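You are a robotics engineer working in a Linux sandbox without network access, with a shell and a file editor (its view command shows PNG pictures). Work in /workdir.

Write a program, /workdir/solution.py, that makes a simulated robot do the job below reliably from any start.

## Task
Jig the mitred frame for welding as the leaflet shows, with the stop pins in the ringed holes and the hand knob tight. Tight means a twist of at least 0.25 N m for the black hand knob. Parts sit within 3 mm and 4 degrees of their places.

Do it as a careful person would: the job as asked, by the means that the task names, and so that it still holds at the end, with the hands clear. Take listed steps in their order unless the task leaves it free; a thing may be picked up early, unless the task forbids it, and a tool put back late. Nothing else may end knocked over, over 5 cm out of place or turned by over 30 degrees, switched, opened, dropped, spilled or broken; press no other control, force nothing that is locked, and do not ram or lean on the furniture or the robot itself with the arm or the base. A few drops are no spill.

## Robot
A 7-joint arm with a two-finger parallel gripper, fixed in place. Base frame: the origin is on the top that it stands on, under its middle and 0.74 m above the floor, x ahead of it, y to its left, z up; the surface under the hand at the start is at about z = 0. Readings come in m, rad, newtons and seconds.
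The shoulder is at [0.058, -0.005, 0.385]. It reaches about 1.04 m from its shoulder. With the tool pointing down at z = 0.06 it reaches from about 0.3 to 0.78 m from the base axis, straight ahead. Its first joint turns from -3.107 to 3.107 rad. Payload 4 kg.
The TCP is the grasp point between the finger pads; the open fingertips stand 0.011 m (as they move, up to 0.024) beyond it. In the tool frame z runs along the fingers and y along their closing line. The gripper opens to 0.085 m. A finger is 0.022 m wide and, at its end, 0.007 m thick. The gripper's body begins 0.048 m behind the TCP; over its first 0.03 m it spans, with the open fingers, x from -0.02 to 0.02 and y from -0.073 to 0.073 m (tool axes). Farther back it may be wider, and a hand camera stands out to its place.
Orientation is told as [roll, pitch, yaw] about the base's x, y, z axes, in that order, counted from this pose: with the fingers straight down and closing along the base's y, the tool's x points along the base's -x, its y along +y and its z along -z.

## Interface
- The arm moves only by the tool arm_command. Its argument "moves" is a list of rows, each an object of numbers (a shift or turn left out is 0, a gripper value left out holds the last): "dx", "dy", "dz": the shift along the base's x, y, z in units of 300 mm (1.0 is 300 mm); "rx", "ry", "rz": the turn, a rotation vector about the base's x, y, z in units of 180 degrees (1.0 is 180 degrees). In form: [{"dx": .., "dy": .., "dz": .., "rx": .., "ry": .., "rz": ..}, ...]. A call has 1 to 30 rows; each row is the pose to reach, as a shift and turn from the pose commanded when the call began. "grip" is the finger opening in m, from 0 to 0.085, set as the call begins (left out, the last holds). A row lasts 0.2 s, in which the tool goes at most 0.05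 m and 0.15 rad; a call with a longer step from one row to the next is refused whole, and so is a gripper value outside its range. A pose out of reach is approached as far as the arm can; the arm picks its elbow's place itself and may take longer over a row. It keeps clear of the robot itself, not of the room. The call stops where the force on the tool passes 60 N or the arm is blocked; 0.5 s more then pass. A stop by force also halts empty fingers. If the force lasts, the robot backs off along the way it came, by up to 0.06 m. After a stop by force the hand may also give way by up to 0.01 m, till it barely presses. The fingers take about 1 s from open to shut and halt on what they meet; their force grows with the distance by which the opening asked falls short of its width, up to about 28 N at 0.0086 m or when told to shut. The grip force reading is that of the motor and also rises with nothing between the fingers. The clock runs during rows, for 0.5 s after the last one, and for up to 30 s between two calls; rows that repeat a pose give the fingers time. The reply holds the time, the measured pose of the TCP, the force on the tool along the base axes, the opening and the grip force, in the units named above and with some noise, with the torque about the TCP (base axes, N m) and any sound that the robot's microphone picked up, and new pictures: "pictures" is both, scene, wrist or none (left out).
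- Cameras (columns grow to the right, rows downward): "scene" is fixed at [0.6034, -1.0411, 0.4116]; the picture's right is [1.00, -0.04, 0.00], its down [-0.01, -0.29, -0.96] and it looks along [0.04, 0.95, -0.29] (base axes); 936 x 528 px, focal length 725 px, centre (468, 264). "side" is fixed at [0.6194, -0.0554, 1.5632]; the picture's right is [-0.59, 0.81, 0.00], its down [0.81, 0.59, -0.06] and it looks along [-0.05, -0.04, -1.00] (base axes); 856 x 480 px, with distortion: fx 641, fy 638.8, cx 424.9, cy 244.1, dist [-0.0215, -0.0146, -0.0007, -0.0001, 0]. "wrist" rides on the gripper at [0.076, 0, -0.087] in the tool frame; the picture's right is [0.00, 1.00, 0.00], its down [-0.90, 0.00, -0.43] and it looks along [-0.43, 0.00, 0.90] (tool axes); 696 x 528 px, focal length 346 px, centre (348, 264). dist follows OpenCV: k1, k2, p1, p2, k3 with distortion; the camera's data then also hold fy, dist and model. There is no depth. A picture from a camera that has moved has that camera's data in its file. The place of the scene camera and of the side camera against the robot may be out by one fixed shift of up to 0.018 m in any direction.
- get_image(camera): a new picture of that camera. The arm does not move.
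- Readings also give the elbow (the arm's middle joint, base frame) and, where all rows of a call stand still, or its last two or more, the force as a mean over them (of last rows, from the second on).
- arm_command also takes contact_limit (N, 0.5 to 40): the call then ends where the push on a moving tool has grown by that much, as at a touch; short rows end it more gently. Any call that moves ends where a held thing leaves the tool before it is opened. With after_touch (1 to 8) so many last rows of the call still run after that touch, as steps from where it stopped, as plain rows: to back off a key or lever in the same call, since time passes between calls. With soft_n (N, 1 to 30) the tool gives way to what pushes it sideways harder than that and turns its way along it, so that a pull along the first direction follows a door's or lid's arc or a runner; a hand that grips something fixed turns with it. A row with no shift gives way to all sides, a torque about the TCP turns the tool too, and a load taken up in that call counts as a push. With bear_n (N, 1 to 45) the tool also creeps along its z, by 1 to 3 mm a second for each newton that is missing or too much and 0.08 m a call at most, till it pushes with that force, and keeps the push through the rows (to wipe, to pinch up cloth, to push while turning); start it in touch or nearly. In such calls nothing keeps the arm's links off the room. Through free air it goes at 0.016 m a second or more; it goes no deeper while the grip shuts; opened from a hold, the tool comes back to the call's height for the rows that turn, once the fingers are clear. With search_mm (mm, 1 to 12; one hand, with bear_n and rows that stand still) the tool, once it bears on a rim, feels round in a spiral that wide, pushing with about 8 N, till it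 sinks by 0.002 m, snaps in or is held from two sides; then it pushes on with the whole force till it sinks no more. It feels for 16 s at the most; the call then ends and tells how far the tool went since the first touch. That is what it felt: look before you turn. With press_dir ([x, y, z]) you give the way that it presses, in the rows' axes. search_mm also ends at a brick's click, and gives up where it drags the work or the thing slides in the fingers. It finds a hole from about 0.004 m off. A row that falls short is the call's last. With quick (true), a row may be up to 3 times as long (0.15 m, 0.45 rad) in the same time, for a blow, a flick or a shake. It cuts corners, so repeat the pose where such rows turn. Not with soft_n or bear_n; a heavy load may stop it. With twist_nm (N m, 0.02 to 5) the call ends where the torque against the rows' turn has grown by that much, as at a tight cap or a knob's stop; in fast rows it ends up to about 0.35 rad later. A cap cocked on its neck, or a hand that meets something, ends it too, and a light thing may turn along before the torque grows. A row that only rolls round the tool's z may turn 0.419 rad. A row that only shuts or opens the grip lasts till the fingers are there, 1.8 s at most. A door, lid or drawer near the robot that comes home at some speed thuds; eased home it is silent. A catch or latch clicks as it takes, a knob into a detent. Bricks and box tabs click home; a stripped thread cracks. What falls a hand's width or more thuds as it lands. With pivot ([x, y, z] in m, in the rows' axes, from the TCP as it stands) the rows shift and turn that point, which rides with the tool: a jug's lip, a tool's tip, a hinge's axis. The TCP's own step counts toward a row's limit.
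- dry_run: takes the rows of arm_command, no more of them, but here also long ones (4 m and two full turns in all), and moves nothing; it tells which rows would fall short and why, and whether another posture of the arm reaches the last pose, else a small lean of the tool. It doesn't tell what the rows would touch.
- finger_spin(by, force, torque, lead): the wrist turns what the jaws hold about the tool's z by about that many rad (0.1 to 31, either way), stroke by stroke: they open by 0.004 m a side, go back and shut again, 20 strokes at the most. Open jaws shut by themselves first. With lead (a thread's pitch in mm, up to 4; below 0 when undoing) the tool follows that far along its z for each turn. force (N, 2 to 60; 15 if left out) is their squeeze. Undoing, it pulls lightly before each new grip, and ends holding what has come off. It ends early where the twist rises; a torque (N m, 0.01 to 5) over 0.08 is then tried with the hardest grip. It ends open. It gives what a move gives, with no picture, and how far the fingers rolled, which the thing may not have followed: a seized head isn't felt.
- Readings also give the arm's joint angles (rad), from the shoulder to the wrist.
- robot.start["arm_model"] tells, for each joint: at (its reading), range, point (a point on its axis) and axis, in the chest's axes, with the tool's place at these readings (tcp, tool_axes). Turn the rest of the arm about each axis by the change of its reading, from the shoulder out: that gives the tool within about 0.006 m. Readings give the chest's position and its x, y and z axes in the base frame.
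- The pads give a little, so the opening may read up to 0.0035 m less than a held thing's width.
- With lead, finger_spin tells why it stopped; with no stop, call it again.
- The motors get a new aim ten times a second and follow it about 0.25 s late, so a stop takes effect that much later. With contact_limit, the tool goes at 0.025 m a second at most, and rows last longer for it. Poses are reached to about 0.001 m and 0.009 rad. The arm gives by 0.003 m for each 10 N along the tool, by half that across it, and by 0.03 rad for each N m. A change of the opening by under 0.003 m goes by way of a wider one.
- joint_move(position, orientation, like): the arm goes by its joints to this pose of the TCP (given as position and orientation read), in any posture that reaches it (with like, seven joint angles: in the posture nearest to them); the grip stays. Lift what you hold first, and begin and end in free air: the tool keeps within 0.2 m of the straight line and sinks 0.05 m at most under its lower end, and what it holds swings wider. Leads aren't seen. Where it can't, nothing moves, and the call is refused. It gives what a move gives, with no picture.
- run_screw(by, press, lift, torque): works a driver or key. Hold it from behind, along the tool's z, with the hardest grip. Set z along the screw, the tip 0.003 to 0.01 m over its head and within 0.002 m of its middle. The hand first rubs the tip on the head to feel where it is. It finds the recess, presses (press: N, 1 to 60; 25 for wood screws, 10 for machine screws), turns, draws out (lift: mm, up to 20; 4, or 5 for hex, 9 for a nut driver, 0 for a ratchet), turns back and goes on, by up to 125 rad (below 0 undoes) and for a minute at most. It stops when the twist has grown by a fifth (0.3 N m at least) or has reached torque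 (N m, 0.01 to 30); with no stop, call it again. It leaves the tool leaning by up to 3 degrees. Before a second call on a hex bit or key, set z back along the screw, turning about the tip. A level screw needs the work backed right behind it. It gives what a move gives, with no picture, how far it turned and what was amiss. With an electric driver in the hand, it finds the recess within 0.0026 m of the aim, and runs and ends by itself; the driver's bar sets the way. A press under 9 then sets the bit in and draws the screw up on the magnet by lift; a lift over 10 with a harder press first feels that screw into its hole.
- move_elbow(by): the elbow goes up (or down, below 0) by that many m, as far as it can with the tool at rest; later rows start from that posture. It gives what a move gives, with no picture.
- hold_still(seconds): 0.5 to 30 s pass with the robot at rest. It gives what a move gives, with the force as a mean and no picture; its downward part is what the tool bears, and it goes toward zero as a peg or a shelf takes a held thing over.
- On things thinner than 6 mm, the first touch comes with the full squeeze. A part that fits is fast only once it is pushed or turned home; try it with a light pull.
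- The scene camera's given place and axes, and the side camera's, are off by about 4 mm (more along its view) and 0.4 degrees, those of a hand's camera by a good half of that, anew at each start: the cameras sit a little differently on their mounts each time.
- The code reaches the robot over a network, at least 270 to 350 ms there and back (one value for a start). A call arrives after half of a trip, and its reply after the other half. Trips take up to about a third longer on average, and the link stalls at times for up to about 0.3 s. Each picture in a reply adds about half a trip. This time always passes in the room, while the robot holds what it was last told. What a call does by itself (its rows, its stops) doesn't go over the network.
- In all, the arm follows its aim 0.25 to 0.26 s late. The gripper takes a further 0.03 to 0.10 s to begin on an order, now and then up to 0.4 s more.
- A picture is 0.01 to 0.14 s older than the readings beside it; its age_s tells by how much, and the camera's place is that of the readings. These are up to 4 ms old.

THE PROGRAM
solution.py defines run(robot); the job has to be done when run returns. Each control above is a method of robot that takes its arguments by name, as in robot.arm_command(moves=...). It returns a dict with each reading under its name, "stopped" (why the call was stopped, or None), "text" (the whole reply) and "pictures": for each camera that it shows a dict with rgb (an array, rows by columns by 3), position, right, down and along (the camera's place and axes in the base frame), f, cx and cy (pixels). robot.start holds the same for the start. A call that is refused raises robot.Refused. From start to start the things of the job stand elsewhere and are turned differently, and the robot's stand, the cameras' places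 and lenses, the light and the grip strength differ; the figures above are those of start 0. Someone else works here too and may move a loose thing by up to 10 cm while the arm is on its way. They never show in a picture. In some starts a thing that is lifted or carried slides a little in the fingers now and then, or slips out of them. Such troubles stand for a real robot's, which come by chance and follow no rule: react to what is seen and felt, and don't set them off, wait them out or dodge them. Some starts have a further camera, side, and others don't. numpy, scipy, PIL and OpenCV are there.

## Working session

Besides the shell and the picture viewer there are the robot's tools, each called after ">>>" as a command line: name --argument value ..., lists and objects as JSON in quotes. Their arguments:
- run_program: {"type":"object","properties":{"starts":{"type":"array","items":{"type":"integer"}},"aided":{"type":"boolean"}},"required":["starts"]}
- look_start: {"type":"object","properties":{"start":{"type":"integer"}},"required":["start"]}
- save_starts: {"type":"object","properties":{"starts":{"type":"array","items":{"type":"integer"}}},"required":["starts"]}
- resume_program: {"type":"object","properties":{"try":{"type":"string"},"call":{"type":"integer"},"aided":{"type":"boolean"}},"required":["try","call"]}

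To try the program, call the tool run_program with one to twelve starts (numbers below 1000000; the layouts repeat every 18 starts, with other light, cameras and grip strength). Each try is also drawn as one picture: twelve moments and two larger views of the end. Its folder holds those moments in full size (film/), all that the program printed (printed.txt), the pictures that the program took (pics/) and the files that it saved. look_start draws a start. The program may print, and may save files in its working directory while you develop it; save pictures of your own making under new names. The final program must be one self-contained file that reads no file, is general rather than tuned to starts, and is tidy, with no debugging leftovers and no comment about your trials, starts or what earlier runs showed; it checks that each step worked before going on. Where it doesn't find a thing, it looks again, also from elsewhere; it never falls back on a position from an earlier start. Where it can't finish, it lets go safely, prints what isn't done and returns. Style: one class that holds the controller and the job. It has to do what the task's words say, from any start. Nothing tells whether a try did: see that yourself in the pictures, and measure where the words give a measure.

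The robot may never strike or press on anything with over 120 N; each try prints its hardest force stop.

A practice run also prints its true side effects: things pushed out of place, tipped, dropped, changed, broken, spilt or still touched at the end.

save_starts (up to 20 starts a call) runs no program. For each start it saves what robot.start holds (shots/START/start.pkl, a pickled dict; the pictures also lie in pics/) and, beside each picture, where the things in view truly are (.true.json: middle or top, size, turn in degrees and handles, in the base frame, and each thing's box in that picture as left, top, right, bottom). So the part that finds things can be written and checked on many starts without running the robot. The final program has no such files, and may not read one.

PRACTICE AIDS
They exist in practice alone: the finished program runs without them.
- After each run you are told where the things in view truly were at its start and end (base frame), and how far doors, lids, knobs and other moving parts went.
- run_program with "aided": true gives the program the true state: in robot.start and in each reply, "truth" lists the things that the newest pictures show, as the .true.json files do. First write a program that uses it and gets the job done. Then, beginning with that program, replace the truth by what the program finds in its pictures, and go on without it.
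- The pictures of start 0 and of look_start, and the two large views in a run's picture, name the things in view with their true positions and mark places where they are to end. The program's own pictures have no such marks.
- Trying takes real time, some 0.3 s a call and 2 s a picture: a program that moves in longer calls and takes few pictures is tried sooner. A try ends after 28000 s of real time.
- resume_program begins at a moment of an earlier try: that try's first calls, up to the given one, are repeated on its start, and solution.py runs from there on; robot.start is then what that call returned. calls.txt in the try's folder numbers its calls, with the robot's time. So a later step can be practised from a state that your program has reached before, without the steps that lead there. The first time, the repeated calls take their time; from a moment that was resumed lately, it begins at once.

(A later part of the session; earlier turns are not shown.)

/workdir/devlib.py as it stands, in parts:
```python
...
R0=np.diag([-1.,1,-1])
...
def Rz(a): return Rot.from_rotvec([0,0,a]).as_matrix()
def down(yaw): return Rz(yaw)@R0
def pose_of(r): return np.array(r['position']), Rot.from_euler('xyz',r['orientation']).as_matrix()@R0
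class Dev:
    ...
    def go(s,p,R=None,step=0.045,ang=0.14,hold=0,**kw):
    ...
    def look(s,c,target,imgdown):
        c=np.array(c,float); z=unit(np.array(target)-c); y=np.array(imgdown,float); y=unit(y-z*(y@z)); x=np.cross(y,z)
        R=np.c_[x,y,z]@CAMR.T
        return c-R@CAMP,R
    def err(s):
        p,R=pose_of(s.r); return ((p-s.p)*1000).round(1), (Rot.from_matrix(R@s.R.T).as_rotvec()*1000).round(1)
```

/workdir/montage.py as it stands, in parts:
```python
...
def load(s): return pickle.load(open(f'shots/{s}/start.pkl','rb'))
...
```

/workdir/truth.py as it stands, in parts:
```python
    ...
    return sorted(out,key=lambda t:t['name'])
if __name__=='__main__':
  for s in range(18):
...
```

>>> run_program --starts '[0]' --aided true

```text
start 0: the program ran to its end; ended at 16 s after 10 calls; force stops 0; side effects: none; picture: runs/003_start0/film.png
truly, at the start (base frame, m): stop pin middle [0.236, 0.169, 0.012], turned 139.0 degrees; stop pin middle [0.392, 0.352, 0.03], turned -159.0 degrees; stop pin middle [0.177, 0.33, 0.03], turned -170.0 degrees; stop pin middle [0.388, 0.209, 0.03], turned 148.0 degrees; stop pin middle [0.333, 0.316, 0.03], turned -22.0 degrees; stop pin middle [0.295, 0.138, 0.03], turned -113.0 degrees; long mitred tube middle [0.695, -0.294, 0.013], turned 50.0 degrees; long mitred tube middle [0.874, -0.342, 0.013], turned 67.0 degrees; short mitred tube middle [0.433, -0.244, 0.013], turned 11.0 degrees; short mitred tube middle [0.788, -0.042, 0.013], turned -123.0 degrees; red clamp bridge middle [0.152, 0.195, 0.017], turned -50.0 degrees; black hand knob middle [0.248, 0.07, 0.014], turned -15.0 degrees; fixture leaflet middle [0.627, 0.174, 0.133], turned -43.0 degrees
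truly, at the end (base frame, m): stop pin middle [0.236, 0.169, 0.012], turned 139.0 degrees; stop pin middle [0.392, 0.352, 0.03], turned -159.0 degrees; stop pin middle [0.177, 0.33, 0.03], turned -170.0 degrees; stop pin middle [0.388, 0.209, 0.03], turned 148.0 degrees; stop pin middle [0.333, 0.316, 0.03], turned -22.0 degrees; stop pin middle [0.295, 0.138, 0.03], turned -113.0 degrees; long mitred tube middle [0.695, -0.294, 0.013], turned 50.0 degrees; long mitred tube middle [0.874, -0.342, 0.013], turned 67.0 degrees; short mitred tube middle [0.433, -0.244, 0.013], turned 11.0 degrees; short mitred tube middle [0.788, -0.042, 0.013], turned -123.0 degrees; red clamp bridge middle [0.152, 0.195, 0.017], turned -50.0 degrees; black hand knob middle [0.248, 0.07, 0.014], turned -15.0 degrees; fixture leaflet middle [0.627, 0.174, 0.133], turned -43.0 degrees
0.174, 0.133], 'size': [0.42, 0.193, 0.265], 'yaw': -43.0, 'tilt': 0, 'foot_top_z': [0.0, 0.265]}], 'pictures': {}}
{'stopped': None, 'text': 'would fall short: row 1 (row 1: joint 4 at its end (1 is at the shoulder); short by 0.168 m and 0.0 rad; no clear posture reaches the last pose from here; it does with the tool turned by [-0.367, 0.367, 0.0] rad about the base axes)', 'would fall short': 'row 1 (row 1: joint 4 at its end (1 is at the shoulder); short by 0.168 m and 0.0 rad; no clear posture reaches the last pose from here; it does with the tool turned by [-0.367, 0.367, 0.0] rad about the base axes)', 'truth': [{'name': 'stop pin', 'centre': [0.236, 0.169, 0.012], 'size': [0.025, 0.025, 0.06], 'yaw': 139.0, 'tilt': 90, 'foot_top_z': [-0.005, 0.03]}, {'name': 'stop pin', 'centre': [0.392, 0.352, 0.03], 'size': [0.025, 0.025, 0.06], 'yaw': -159.0, 'tilt': 0, 'foot_top_z': [0.0, 0.06]}, {'name': 'stop pin',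 'centre': [0.177, 0.33, 0.03], 'size': [0.025, 0.025, 0.06], 'yaw': -170.0, 'tilt': 0, 'foot_top_z': [0.0, 0.06]}, {'name': 'stop pin', 'centre': [0.388, 0.209, 0.03], 'size': [0.025, 0.025, 0.06], 'yaw': 148.0, 'tilt': 23, 'foot_top_z': [-0.003, 0.063]}, {'name': 'stop pin', 'centre': [0.333, 0.316, 0.03], 'size': [0.025, 0.025, 0.06], 'yaw': -22.0, 'tilt': 0, 'foot_top_z': [0.0, 0.06]}, {'name': 'stop pin', 'centre': [0.295, 0.138, 0.03], 'size': [0.025, 0.025, 0.06], 'yaw': -113.0, 'tilt': 0, 'foot_top_z': [0.0, 0.06]}, {'name': 'long mitred tube', 'centre': [0.695, -0.294, 0.013], 'size': [0.273, 0.025, 0.025], 'yaw': 50.0, 'tilt': 0, 'foot_top_z': [0.0, 0.025]}, {'name': 'long mitred tube', 'centre': [0.874, -0.342, 0.013], 'size': [0.273, 0.025, 0.025], 'yaw': 67.0, 'tilt': 0, 'foot_top_z': [0.0, 0.025]}, {'name': 'short mitred tube', 'centre': [0.433, -0.244, 0.013], 'size': [0.173, 0.025, 0.025], 'yaw': 11.0, 'tilt': 0, 'foot_top_z': [0.0, 0.025]}, {'name': 'short mitred tube', 'centre': [0.788, -0.042, 0.013], 'size': [0.173, 0.025, 0.025], 'yaw': -123.0, 'tilt': 0, 'foot_top_z': [0.0, 0.025]}, {'name': 'red clamp bridge', 'centre': [0.152, 0.195, 0.017], 'size': [0.168, 0.03, 0.01], 'yaw': -50.0, 'tilt': 0, 'foot_top_z': [0.012, 0.022]}, {'name': 'black hand knob', 'centre': [0.248, 0.07, 0.014], 'size': [0.041, 0.043, 0.028], 'yaw': -15.0, 'tilt': 0, 'foot_top_z': [0.0, 0.028]}, {'name': 'fixture leaflet', 'centre': [0.627, 0.174, 0.133], 'size': [0.42, 0.193, 0.265], 'yaw': -43.0, 'tilt': 0, 'foot_top_z': [0.0, 0.265]}], 'pictures': {}}
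```

```bash
cd /workdir; ls -R runs/003_start0 | head -50; cat runs/003_start0/calls.txt | cut -c1-200; cut -c1-500 runs/003_start0/printed.txt
```

```text
runs/003_start0:
calls.txt
film
film.png
pics
printed.txt
solution.py

runs/003_start0/film:
00_0s.png
01_0s.png
02_5s.png
03_5s.png
04_5s.png
05_11s.png
06_11s.png
07_15s.png
08_15s.png
09_15s.png
10_16s.png
11_16s.png

runs/003_start0/pics:
000_scene.json
000_scene.png
000_side.json
000_side.png
000_wrist.json
000_wrist.png
003_wrist.json
003_wrist.png
005_wrist.json
005_wrist.png
006_wrist.json
006_wrist.png
007_wrist.json
007_wrist.png
009_wrist.json
009_wrist.png
010_scene.json
010_scene.png
010_wrist.json
010_wrist.png
1 1.1 s arm_command
2 2.8 s arm_command
3 5.3 s arm_command
4 6.9 s arm_command
5 9.8 s arm_command
6 11.2 s arm_command
7 13.1 s arm_command
8 15.2 s arm_command
9 15.8 s dry_run
10 16.1 s dry_run
/workdir/runs/003_start0 ['Refused', 'start']
(array([-0.9,  0.7,  0.3]), array([-2.1, -3.8,  1. ])) [-1.047, 1.026, -1.587, 2.054, 1.178, 0.78, 2.958]
(array([-1. ,  1.9,  1.6]), array([ 0.1,  2.2, -4.2])) [-0.737, 0.833, -1.447, 2.152, 1.374, 0.583, 2.454]
(array([-2.4, -0.6,  1.3]), array([5.1, 3.1, 2.7])) [-0.775, 1.585, -2.054, 1.674, 1.574, 1.449, 3.067]
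(array([-1.1, -2.4, 20. ]), array([-0.8,  4.1, -5.6])) [-0.813, 1.649, -1.927, 1.728, 1.641, 1.333, 3.063]
(array([-0. , -4.8, 19.3]), array([-3.6,  1.1, -8.4])) [-0.62, 1.562, -1.881, 2.227, 1.806, 1.391, 2.335]
time_s: 13.1
position: [0.4952, 0.1745, 0.22]
orientation: [-0.002, -0.602, 0.813]
contact_force: [-0.6, -0.4, -0.4]
ft_torque: [-0.04, -0.04, -0.02]
width: 0.0855
finger_force: 0.1
joint angles: [-0.62, 1.562, -1.881, 2.227, 1.806, 1.391, 2.335]
elbow: [0.3959, -0.2557, 0.3907]
joints allow a turn about the tool's z of: [5.411, -0.698]
chest position: [0.0001, 0.0001, 0.3849]
chest axes: [[1.0, 0.0, 0.0], [0.0, 1.0, 0.0], [0.0, 0.0, 1.0]]
dict_keys(['stopped', 'text', 'time_s', 'position', 'orientation', 'contact_force', 'ft_torque', 'width', 'finger_force', 'joint angles', 'elbow', "joints allow a turn about the tool's z of", 'chest position', 'chest axes', 'truth', 'pictures'])
time_s: 15.2
position: [0.4189, -0.0303, 0.3491]
orientation: [0.002, -0.005, 0.791]
contact_force: [0.2, -0.1, -0.4]
ft_torque: [0.01, 0.0, 0.0]
width: 0.0855
finger_force: 0.0
joint angles: [-0.876, 1.154, -2.035, 1.82, 1.028, 1.868, 2.803]
elbow: [0.294, -0.3038, 0.5631]
joints allow a turn about the tool's z of: [6.283, -0.349]
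chest position: [0.0001, 0.0001, 0.3849]
chest axes: [[1.0, 0.0, 0.0], [0.0, 1.0, 0.0], [0.0, 0.0, 1.0]]
{'stopped': None, 'text': 'would fall short: row 1 (row 1: joint 6, 7 at its end (1 is at the shoulder); short by 0.522 m and 0.0 rad; no clear posture reaches the last pose from here)', 'would fall short': 'row 1 (row 1: joint 6, 7 at its end (1 is at the shoulder); short by 0.522 m and 0.0 rad; no clear posture reaches the last pose from here)', 'truth': [{'name': 'stop pin', 'centre': [0.236, 0.169, 0.012], 'size': [0.025, 0.025, 0.06], 'yaw': 139.0, 'tilt': 90, 'foot_top_z': [-0.005, 0.03]},
{'stopped': None, 'text': 'would fall short: row 1 (row 1: joint 4 at its end (1 is at the shoulder); short by 0.168 m and 0.0 rad; no clear posture reaches the last pose from here; it does with the tool turned by [-0.367, 0.367, 0.0] rad about the base axes)', 'would fall short': 'row 1 (row 1: joint 4 at its end (1 is at the shoulder); short by 0.168 m and 0.0 rad; no clear posture reaches the last pose from here; it does with the tool turned by [-0.367, 0.367, 0.0] rad about the base axes)', 
```

```bash
cd /workdir; cat > mont.py <<'E'
import sys,cv2,numpy as np
def mont(files,out,cols=2,scale=1.0):
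    ims=[cv2.imread(f) if isinstance(f,str) else f for f in files]
    ims=[cv2.resize(i,None,fx=scale,fy=scale,interpolation=cv2.INTER_AREA if scale<1 else cv2.INTER_CUBIC) for i in ims]
    h=max(i.shape[0] for i in ims); w=max(i.shape[1] for i in ims); rows=-(-len(ims)//cols)
    c=np.zeros((rows*h,cols*w,3),np.uint8)
    for k,i in enumerate(ims):
        y,x=k//cols*h,k%cols*w; c[y:y+i.shape[0],x:x+i.shape[1]]=i
        if isinstance(files[k],str): cv2.putText(c,files[k].split('/')[-1][:-4],(x+4,y+16),0,0.5,(0,255,255),1)
    cv2.imwrite(out,c)
if __name__=='__main__':
    mont(sys.argv[3:],'/workdir/tmp/m.jpg',int(sys.argv[1]),float(sys.argv[2]))
E
python3 - <<'E'
import cv2
from mont import mont
mont([cv2.imread(f'runs/003_start0/pics/00{i}_wrist.png')[::-1,::-1].copy() for i in (5,6,9,7)],'tmp/m.jpg',2,1.3)
E
```

```text
(no output)
```

View /workdir/tmp/m.jpg

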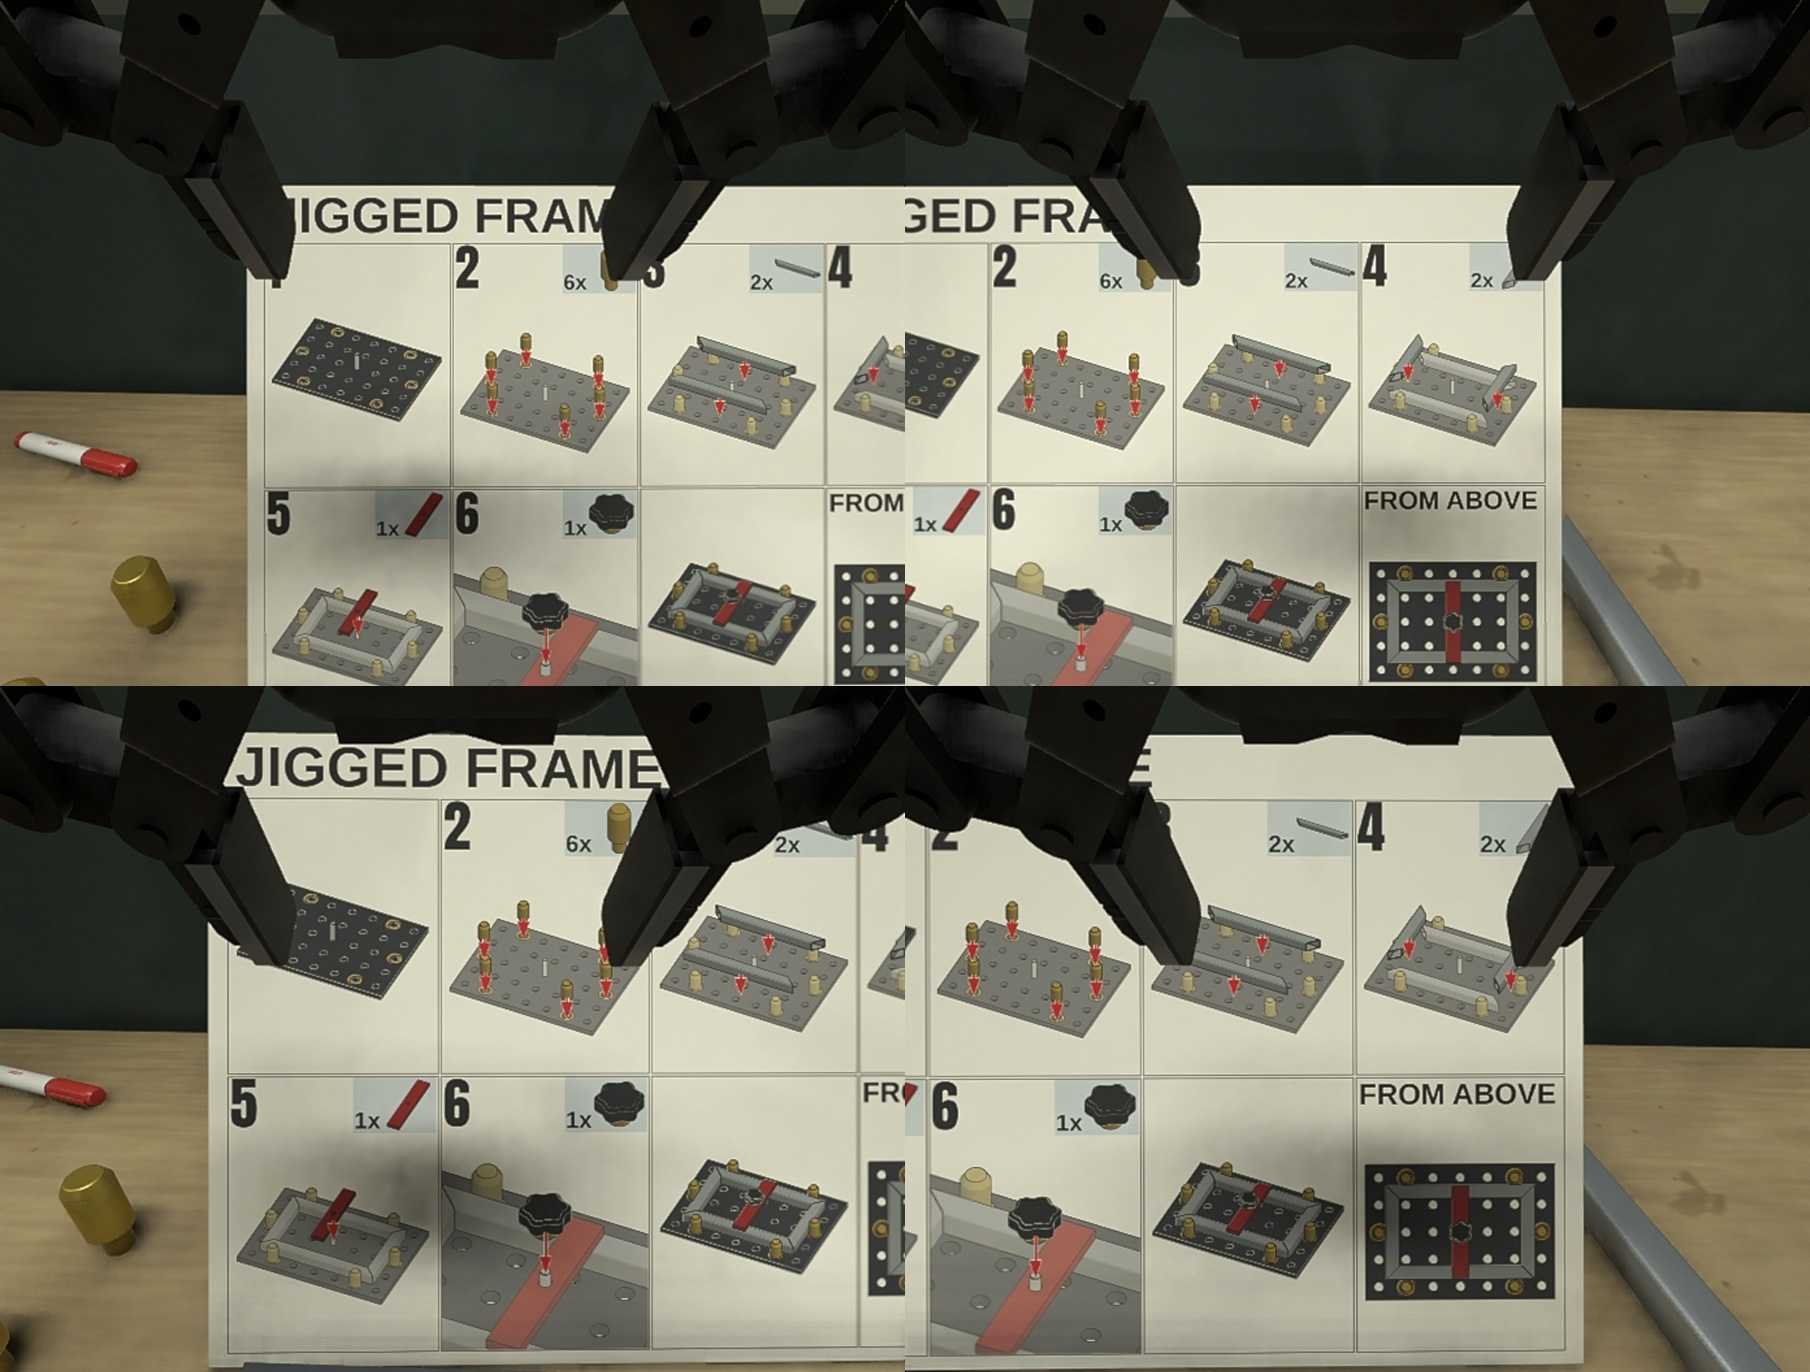

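```bash
cd /workdir; cat >> devlib.py <<'E'

import pickle
class Log:
    """Wraps the robot and keeps every reply."""
    def __init__(s,robot):
        s._r=robot; s.start=robot.start; s.Refused=robot.Refused; s.items=[('start',{},robot.start)]
    def __getattr__(s,n):
        f=getattr(s._r,n)
        def g(**kw):
            r=f(**kw); s.items.append((n,kw,r)); return r
        return g
    def save(s): pickle.dump(s.items,open('log.pkl','wb'))
def rpy(R): return [float(x) for x in Rot.from_matrix(R@R0.T).as_euler('xyz')]
E
cat > solution.py <<'E'
import sys,os; sys.path.insert(0,'/workdir')
from devlib import *
def run(robot):
    robot=Log(robot)
    d=Dev(robot)
    def jm(p,R,like=None):
        kw={} if like is None else {'like':like}
        d.r=robot.joint_move(position=[float(x) for x in p],orientation=rpy(R),**kw); d.p,d.R=np.array(p,float),R
        print('jm',d.r['time_s'],d.err(),d.r['joint angles'],d.r['stopped']); 
    try:
        # start 1: hand in front of the scene camera
        d.go([0.55,-0.55,0.2],down(0)); print(d.err(),d.r['joint angles'])
        d.go(d.p,pictures='scene')
        d.go(d.p,down(-np.pi/2+0.5))
        d.go(d.p,down(0.5),pictures='both'); print(d.err(),d.r['joint angles'])
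        d.go(d.p,grip=0.025,hold=6,pictures='both'); print(d.r['width'])
        d.go(d.p,down(0.5-np.pi/2),pictures='both'); print(d.err(),d.r['joint angles'])
        d.go(d.p,grip=0.0,hold=6,pictures='both'); print(d.r['width'],d.r['finger_force'])
        d.go(d.p,grip=0.05,hold=6,pictures='both'); print(d.r['width'],d.r['finger_force'])
        d.go(d.p,grip=0.085,hold=6,pictures='both'); print(d.r['width'])
        c=np.array([0.44,0.0,0.05])
        d.go([0.44,-0.1,0.25],down(0))
        for yaw in (0,0.8,-0.8,-1.6,-2.4):
            R=down(yaw); d.go(c+[0,0,0.17]+Rz(yaw)@[0.0,0,0],R,pictures='wrist'); print(d.err(),d.r['joint angles'])
        d.go(d.p,down(-0.8))
        for t,dirn,el,dist in (((0.29,-0.11,0.03),(0,1,0),55,0.16),((0.39,-0.14,0.014),(0,1,0),50,0.16),((0.39,-0.14,0.014),(0.7,0.7,0),85,0.16)):
            dirn=np.array(dirn,float); e=np.radians(el); cam=np.array(t)+dist*(-dirn*np.cos(e)+np.array([0,0,np.sin(e)]))
            p,R=d.look(cam,t,dirn+[0,0,0.0001]); d.go(p+[0,0,0.1],R); d.go(p,R,pictures='wrist'); print(d.err(),d.r['joint angles']); d.go(p+[0,0,0.1],R)
        d.go([0.3,0.1,0.3],down(0.9))
        d.go([0.17,0.22,0.16],down(0.9),pictures='both');print(d.err(),d.r['joint angles'])
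    finally: robot.save()
E
```

```text
(no output)
```

>>> run_program --starts '[1]'

```text
start 1: the program ran to its end; ended at 69 s after 27 calls; force stops 0; side effects: none; picture: runs/004_start1/film.png
truly, at the start (base frame, m): stop pin middle [0.483, 0.255, 0.03], turned 179.0 degrees; stop pin middle [0.391, 0.374, 0.03], turned 59.0 degrees; stop pin middle [0.126, 0.312, 0.03], turned 117.0 degrees; stop pin middle [0.555, 0.101, 0.03], turned 160.0 degrees; stop pin middle [0.295, -0.109, 0.03], turned -41.0 degrees; stop pin middle [0.389, 0.21, 0.03], turned -105.0 degrees; long mitred tube middle [0.694, -0.278, 0.013], turned 47.0 degrees; long mitred tube middle [0.835, -0.266, 0.013], turned 56.0 degrees; short mitred tube middle [0.606, -0.16, 0.013], turned 55.0 degrees; short mitred tube middle [0.723, -0.155, 0.013], turned 56.0 degrees; red clamp bridge middle [0.155, 0.198, 0.017], turned -45.0 degrees; black hand knob middle [0.388, -0.143, 0.014], turned -51.0 degrees
truly, at the end (base frame, m): stop pin middle [0.483, 0.255, 0.03], turned 179.0 degrees; stop pin middle [0.391, 0.374, 0.03], turned 59.0 degrees; stop pin middle [0.126, 0.312, 0.03], turned 117.0 degrees; stop pin middle [0.555, 0.101, 0.03], turned 160.0 degrees; stop pin middle [0.295, -0.109, 0.03], turned -41.0 degrees; stop pin middle [0.389, 0.21, 0.03], turned -105.0 degrees; long mitred tube middle [0.694, -0.278, 0.013], turned 47.0 degrees; long mitred tube middle [0.835, -0.266, 0.013], turned 56.0 degrees; short mitred tube middle [0.606, -0.16, 0.013], turned 55.0 degrees; short mitred tube middle [0.723, -0.155, 0.013], turned 56.0 degrees; red clamp bridge middle [0.155, 0.198, 0.017], turned -45.0 degrees; black hand knob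 middle [0.388, -0.143, 0.014], turned -51.0 degrees; marker pen middle [0.375, 0.573, 0.009], turned -60.0 degrees
(array([-7.5,  8.1,  2.2]), array([-4., -2., -3.])) [-0.843, 1.386, 0.101, 0.023, -0.101, 1.728, -2.299]
(array([-9.3,  8.9,  2.1]), array([  2.9, -11.4, 191. ])) [-0.766, 1.367, 1.393, 0.166, -1.374, 1.74, -1.52]
0.0245
(array([-9. ,  8.7,  1.3]), array([-10. ,  -3.1, 192.8])) [-0.735, 1.365, 1.422, 0.22, -1.377, 1.73, -3.063]
0.0001 19.5
0.0502 0.0
0.0852
(array([-9.4,  7.1,  0.2]), array([ -6.1,  -9.6, 192. ])) [0.894, 1.255, 1.85, 2.07, -1.168, 1.644, -1.71]
(array([-9.4,  9.2,  1.4]), array([  5.8,  -7.2, 196. ])) [0.909, 1.141, 1.749, 2.065, -1.119, 1.518, -0.963]
(array([-8.7,  8.4,  1.9]), array([-14.2,  -9. , 191. ])) [0.888, 1.304, 1.901, 2.065, -1.18, 1.705, -2.501]
(array([-9.3,  8.1,  1.9]), array([ -9.6,   3.8, 319. ])) [0.778, 1.55, 2.145, 2.053, -1.255, 2.053, -3.06]
(array([-10.5,   8. ,   1.6]), array([  -8.3,    5.6, 1119. ])) [0.78, 1.548, 2.145, 2.056, -1.251, 2.051, -3.058]
(array([-9.8,  5.3,  1.5]), array([  12. , -176.3, 1100.9])) [0.044, 0.92, 0.967, 2.454, -1.375, 0.853, 1.621]
(array([-11.2,   9.6,   2.9]), array([  13. , -269.7, 1084.3])) [0.016, 1.023, 0.92, 2.084, -1.213, 1.04, 1.264]
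(array([-9. ,  6.2,  3.5]), array([ 286.7,  274.9, 1041.8])) [0.642, 1.332, 1.267, 1.983, -1.101, 1.063, -0.115]
(array([-11.2,   7.6,   4.1]), array([   3.5,    2.8, 1112. ])) [2.07, 1.286, 1.866, 2.496, -1.168, 1.52, -0.674]
```

```bash
cd /workdir; python3 - <<'E'
import pickle
L=pickle.load(open('runs/004_start1/log.pkl','rb'))
base=set(L[0][2].keys())
for i,(n,kw,r) in enumerate(L):
    print(i,n,len(kw.get('moves',[])),r['time_s'],r['position'],r['orientation'],{k:v for k,v in r.items() if k not in base},list(r['pictures']))
print(L[1][2]['text'])
E
python3 - <<'E'
import cv2,glob
from mont import mont
fs=sorted(glob.glob('runs/004_start1/pics/*scene.png'))
print(fs)
mont([fs[i] for i in (1,2,3,4)],'tmp/m.jpg',2,1)
E
```

```text
0 start 0 0.0 [0.32, -0.3147, 0.2824] [0.0, 0.0, 0.0] {} ['scene', 'wrist', 'side']
1 arm_command 8 3.4 [0.5425, -0.5419, 0.2022] [-0.004, -0.002, -0.003] {'out of reach, approached as far as the arm can': 'row 8 (row 8: joint 4 at its end (1 is at the shoulder); short by 0.011 m and 0.0 rad)', "joints allow a turn about the tool's z of": [0.698, -5.236]} []
2 arm_command 1 4.4 [0.5425, -0.5417, 0.2028] [-0.004, -0.004, -0.003] {'mean force': [0.1, -0.1, -0.04], "joints allow a turn about the tool's z of": [0.698, -5.236]} ['scene']
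3 arm_command 8 10.2 [0.5412, -0.5404, 0.2016] [-0.003, -0.005, -0.879] {'out of reach, approached as far as the arm can': 'row 7 (row 7: joint 7 at its end (1 is at the shoulder); short by 0.002 m and 0.052 rad)', "joints allow a turn about the tool's z of": [0.0, -6.109]} []
4 arm_command 12 13.5 [0.5407, -0.5411, 0.2021] [-0.004, -0.011, 0.691] {"joints allow a turn about the tool's z of": [1.571, -4.538]} ['scene', 'wrist']
5 arm_command 7 16.8 [0.5409, -0.5408, 0.2019] [-0.004, -0.012, 0.691] {'mean force': [-0.03, -0.11, 0.0], "joints allow a turn about the tool's z of": [1.571, -4.538]} ['scene', 'wrist']
6 arm_command 12 20.3 [0.541, -0.5413, 0.2013] [-0.003, -0.01, -0.878] {"joints allow a turn about the tool's z of": [0.0, -6.109]} ['scene', 'wrist']
7 arm_command 7 23.3 [0.5411, -0.5414, 0.2014] [-0.004, -0.011, -0.879] {'mean force': [0.12, -0.04, -0.02], "joints allow a turn about the tool's z of": [0.0, -6.109]} ['scene', 'wrist']
8 arm_command 7 26.4 [0.5411, -0.5414, 0.2014] [-0.004, -0.011, -0.879] {'mean force': [-0.17, 0.05, 0.09], "joints allow a turn about the tool's z of": [0.0, -6.109]} ['scene', 'wrist']
9 arm_command 7 29.5 [0.5411, -0.5414, 0.2014] [-0.004, -0.011, -0.879] {'mean force': [0.03, -0.1, 0.08], "joints allow a turn about the tool's z of": [0.0, -6.109]} ['scene', 'wrist']
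10 arm_command 11 33.5 [0.4318, -0.0911, 0.2534] [-0.002, -0.009, 0.192] {"joints allow a turn about the tool's z of": [1.571, -6.283]} []
11 arm_command 3 34.9 [0.4306, 0.0071, 0.2202] [-0.007, -0.009, 0.192] {"joints allow a turn about the tool's z of": [1.396, -6.283]} ['wrist']
12 arm_command 6 37.0 [0.4306, 0.0092, 0.2214] [-0.002, -0.009, 0.996] {"joints allow a turn about the tool's z of": [2.269, -6.283]} ['wrist']
13 arm_command 12 40.4 [0.4313, 0.0084, 0.2219] [-0.005, -0.016, -0.609] {"joints allow a turn about the tool's z of": [0.524, -6.283]} ['wrist']
14 arm_command 6 42.8 [0.4307, 0.0081, 0.2219] [-0.005, -0.009, -1.281] {'out of reach, approached as far as the arm can': 'row 6 (row 6: joint 6, 7 at its end (1 is at the shoulder); short by 0.001 m and 0.122 rad)', "joints allow a turn about the tool's z of": [0.0, -6.283]} ['wrist']
15 arm_command 6 43.9 [0.4295, 0.008, 0.2216] [-0.003, -0.009, -1.281] {'out of reach, approached as far as the arm can': 'row 1 (row 1: joint 6, 7 at its end (1 is at the shoulder); short by 0.001 m and 0.122 rad)', "joints allow a turn about the tool's z of": [0.0, -6.283]} ['wrist']
16 arm_command 12 47.3 [0.4299, 0.0079, 0.2215] [0.004, -0.007, 0.314] {"joints allow a turn about the tool's z of": [1.571, -6.283]} []
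17 arm_command 17 51.5 [0.2793, -0.1046, 0.1898] [-0.15, -0.08, 2.695] {"joints allow a turn about the tool's z of": [4.887, -4.712]} []
18 arm_command 3 52.9 [0.2802, -0.1072, 0.0892] [-0.149, -0.085, 2.693] {"joints allow a turn about the tool's z of": [4.712, -4.363]} ['wrist']
19 arm_command 3 54.4 [0.2793, -0.1063, 0.1883] [-0.148, -0.079, 2.691] {"joints allow a turn about the tool's z of": [4.887, -4.712]} []
20 arm_command 3 55.8 [0.3802, -0.1384, 0.1731] [-0.225, -0.128, 2.703] {"joints allow a turn about the tool's z of": [4.363, -4.189]} []
21 arm_command 3 57.2 [0.3788, -0.138, 0.0742] [-0.227, -0.124, 2.704] {"joints allow a turn about the tool's z of": [4.363, -4.014]} ['wrist']
22 arm_command 3 58.8 [0.3793, -0.1379, 0.1742] [-0.225, -0.119, 2.702] {"joints allow a turn about the tool's z of": [4.363, -4.189]} []
23 arm_command 8 61.2 [0.3992, -0.1132, 0.1672] [0.324, 0.152, 1.925] {"joints allow a turn about the tool's z of": [3.316, -5.236]} []
24 arm_command 3 62.6 [0.3999, -0.1149, 0.0687] [0.325, 0.147, 1.923] {"joints allow a turn about the tool's z of": [3.142, -5.236]} ['wrist']
25 arm_command 3 64.2 [0.4001, -0.1139, 0.1697] [0.319, 0.148, 1.923] {"joints allow a turn about the tool's z of": [3.316, -5.236]} []
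26 arm_command 7 66.5 [0.2899, 0.1064, 0.3032] [0.002, -0.007, 2.012] {"joints allow a turn about the tool's z of": [1.92, -1.047]} []
27 arm_command 6 68.5 [0.1588, 0.2276, 0.1641] [0.003, -0.003, 2.012] {"joints allow a turn about the tool's z of": [2.618, -4.014]} ['scene', 'wrist']
time_s: 3.4
position: [0.5425, -0.5419, 0.2022]
orientation: [-0.004, -0.002, -0.003]
contact_force: [0.2, 0.3, -0.7]
ft_torque: [0.04, -0.01, 0.0]
width: 0.085
finger_force: 0.1
joint angles: [-0.843, 1.386, 0.101, 0.023, -0.101, 1.728, -2.299]
elbow: [0.3303, -0.3166, 0.4627]
out of reach, approached as far as the arm can: row 8 (row 8: joint 4 at its end (1 is at the shoulder); short by 0.011 m and 0.0 rad)
joints allow a turn about the tool's z of: [0.698, -5.236]
chest position: [0.0001, 0.0002, 0.3849]
chest axes: [[1.0, 0.0, 0.0], [0.0, 1.0, 0.0], [0.0, 0.0, 1.0]]
['runs/004_start1/pics/000_scene.png', 'runs/004_start1/pics/002_scene.png', 'runs/004_start1/pics/005_scene.png', 'runs/004_start1/pics/006_scene.png', 'runs/004_start1/pics/007_scene.png', 'runs/004_start1/pics/008_scene.png', 'runs/004_start1/pics/009_scene.png', 'runs/004_start1/pics/010_scene.png', 'runs/004_start1/pics/034_scene.png']
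```

View /workdir/tmp/m.jpg

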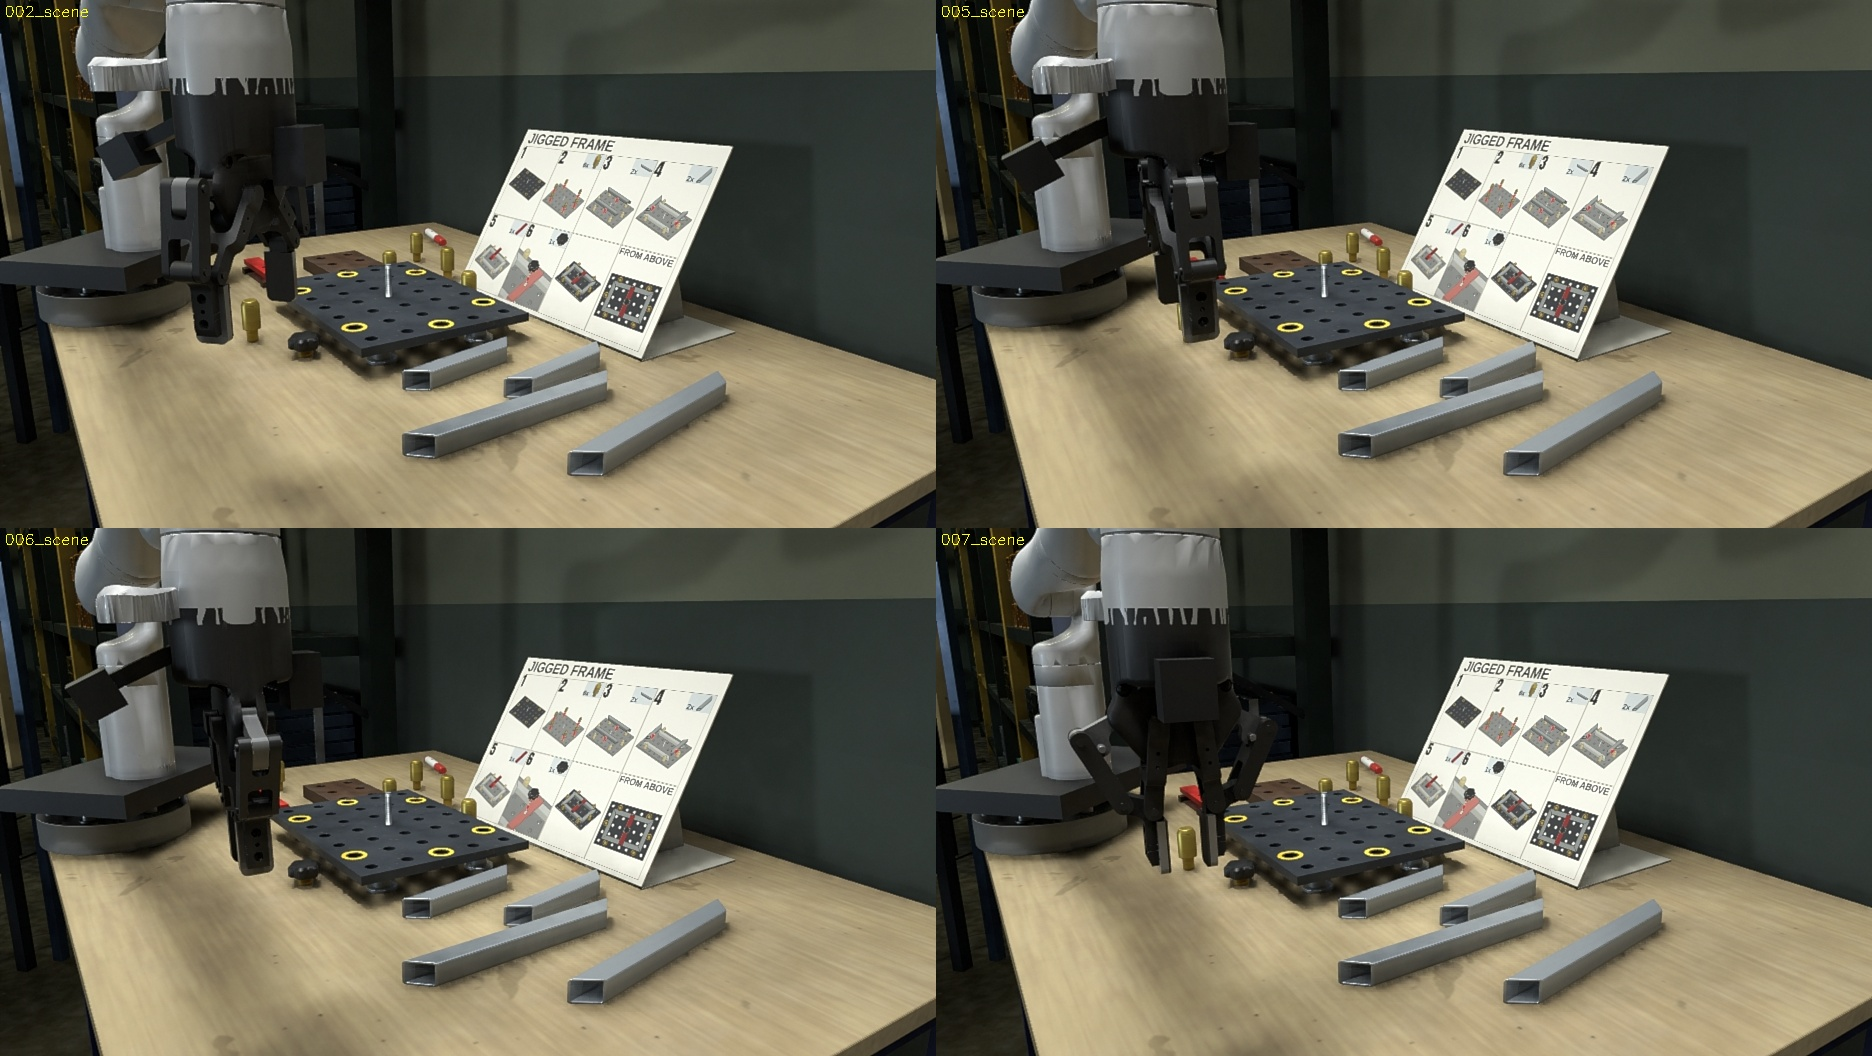

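```bash
cd /workdir; cat >> devlib.py <<'E'
def proj(p,X):
    X=np.asarray(X,float); C=np.c_[p['right'],p['down'],p['along']]; c=(X-p['position'])@C
    return np.stack([p['cx']+p['f']*c[...,0]/c[...,2],p['cy']+p['f']*c[...,1]/c[...,2]],-1)
E
python3 - <<'E'
import pickle
from devlib import *
from mont import mont
L=pickle.load(open('runs/004_start1/log.pkl','rb'))
out=[]
for i,ax in ((5,0),(7,1),(6,1),(8,1),(9,1)):
    r=L[i][2]; p,R=pose_of(r); pic=r['pictures']['scene']
    a=np.arange(-0.11,0.11,0.0004); z=np.arange(-0.22,0.04,0.0004)
    A,Z=np.meshgrid(a,z); X=p+A[...,None]*R[:,ax]+Z[...,None]*R[:,2]
    uv=proj(pic,X).astype(np.float32)
    im=cv2.remap(pic['rgb'][...,::-1].copy(),uv[...,0],uv[...,1],cv2.INTER_CUBIC)
    im=(255*(im/255.)**0.55).astype(np.uint8)
    for v in range(-100,101,20):
        x=int((v/1000+0.11)/0.0004); im[::3,x]=(0,255,0); cv2.putText(im,str(v),(x-10,12),0,0.4,(0,255,255),1)
    for v in range(-200,41,20):
        y=min(im.shape[0]-1,int((v/1000+0.22)/0.0004)); im[y,::3]=(0,255,0); cv2.putText(im,str(v),(0,y),0,0.4,(0,255,255),1)
    out.append(im)
mont(out,'tmp/m.jpg',3,1)
mont([L[i][2]['pictures']['wrist']['rgb'][...,::-1].copy() for i in (11,13,18,21,24,27)],'tmp/m2.jpg',3,0.95)
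E
```

```text
(no output)
```

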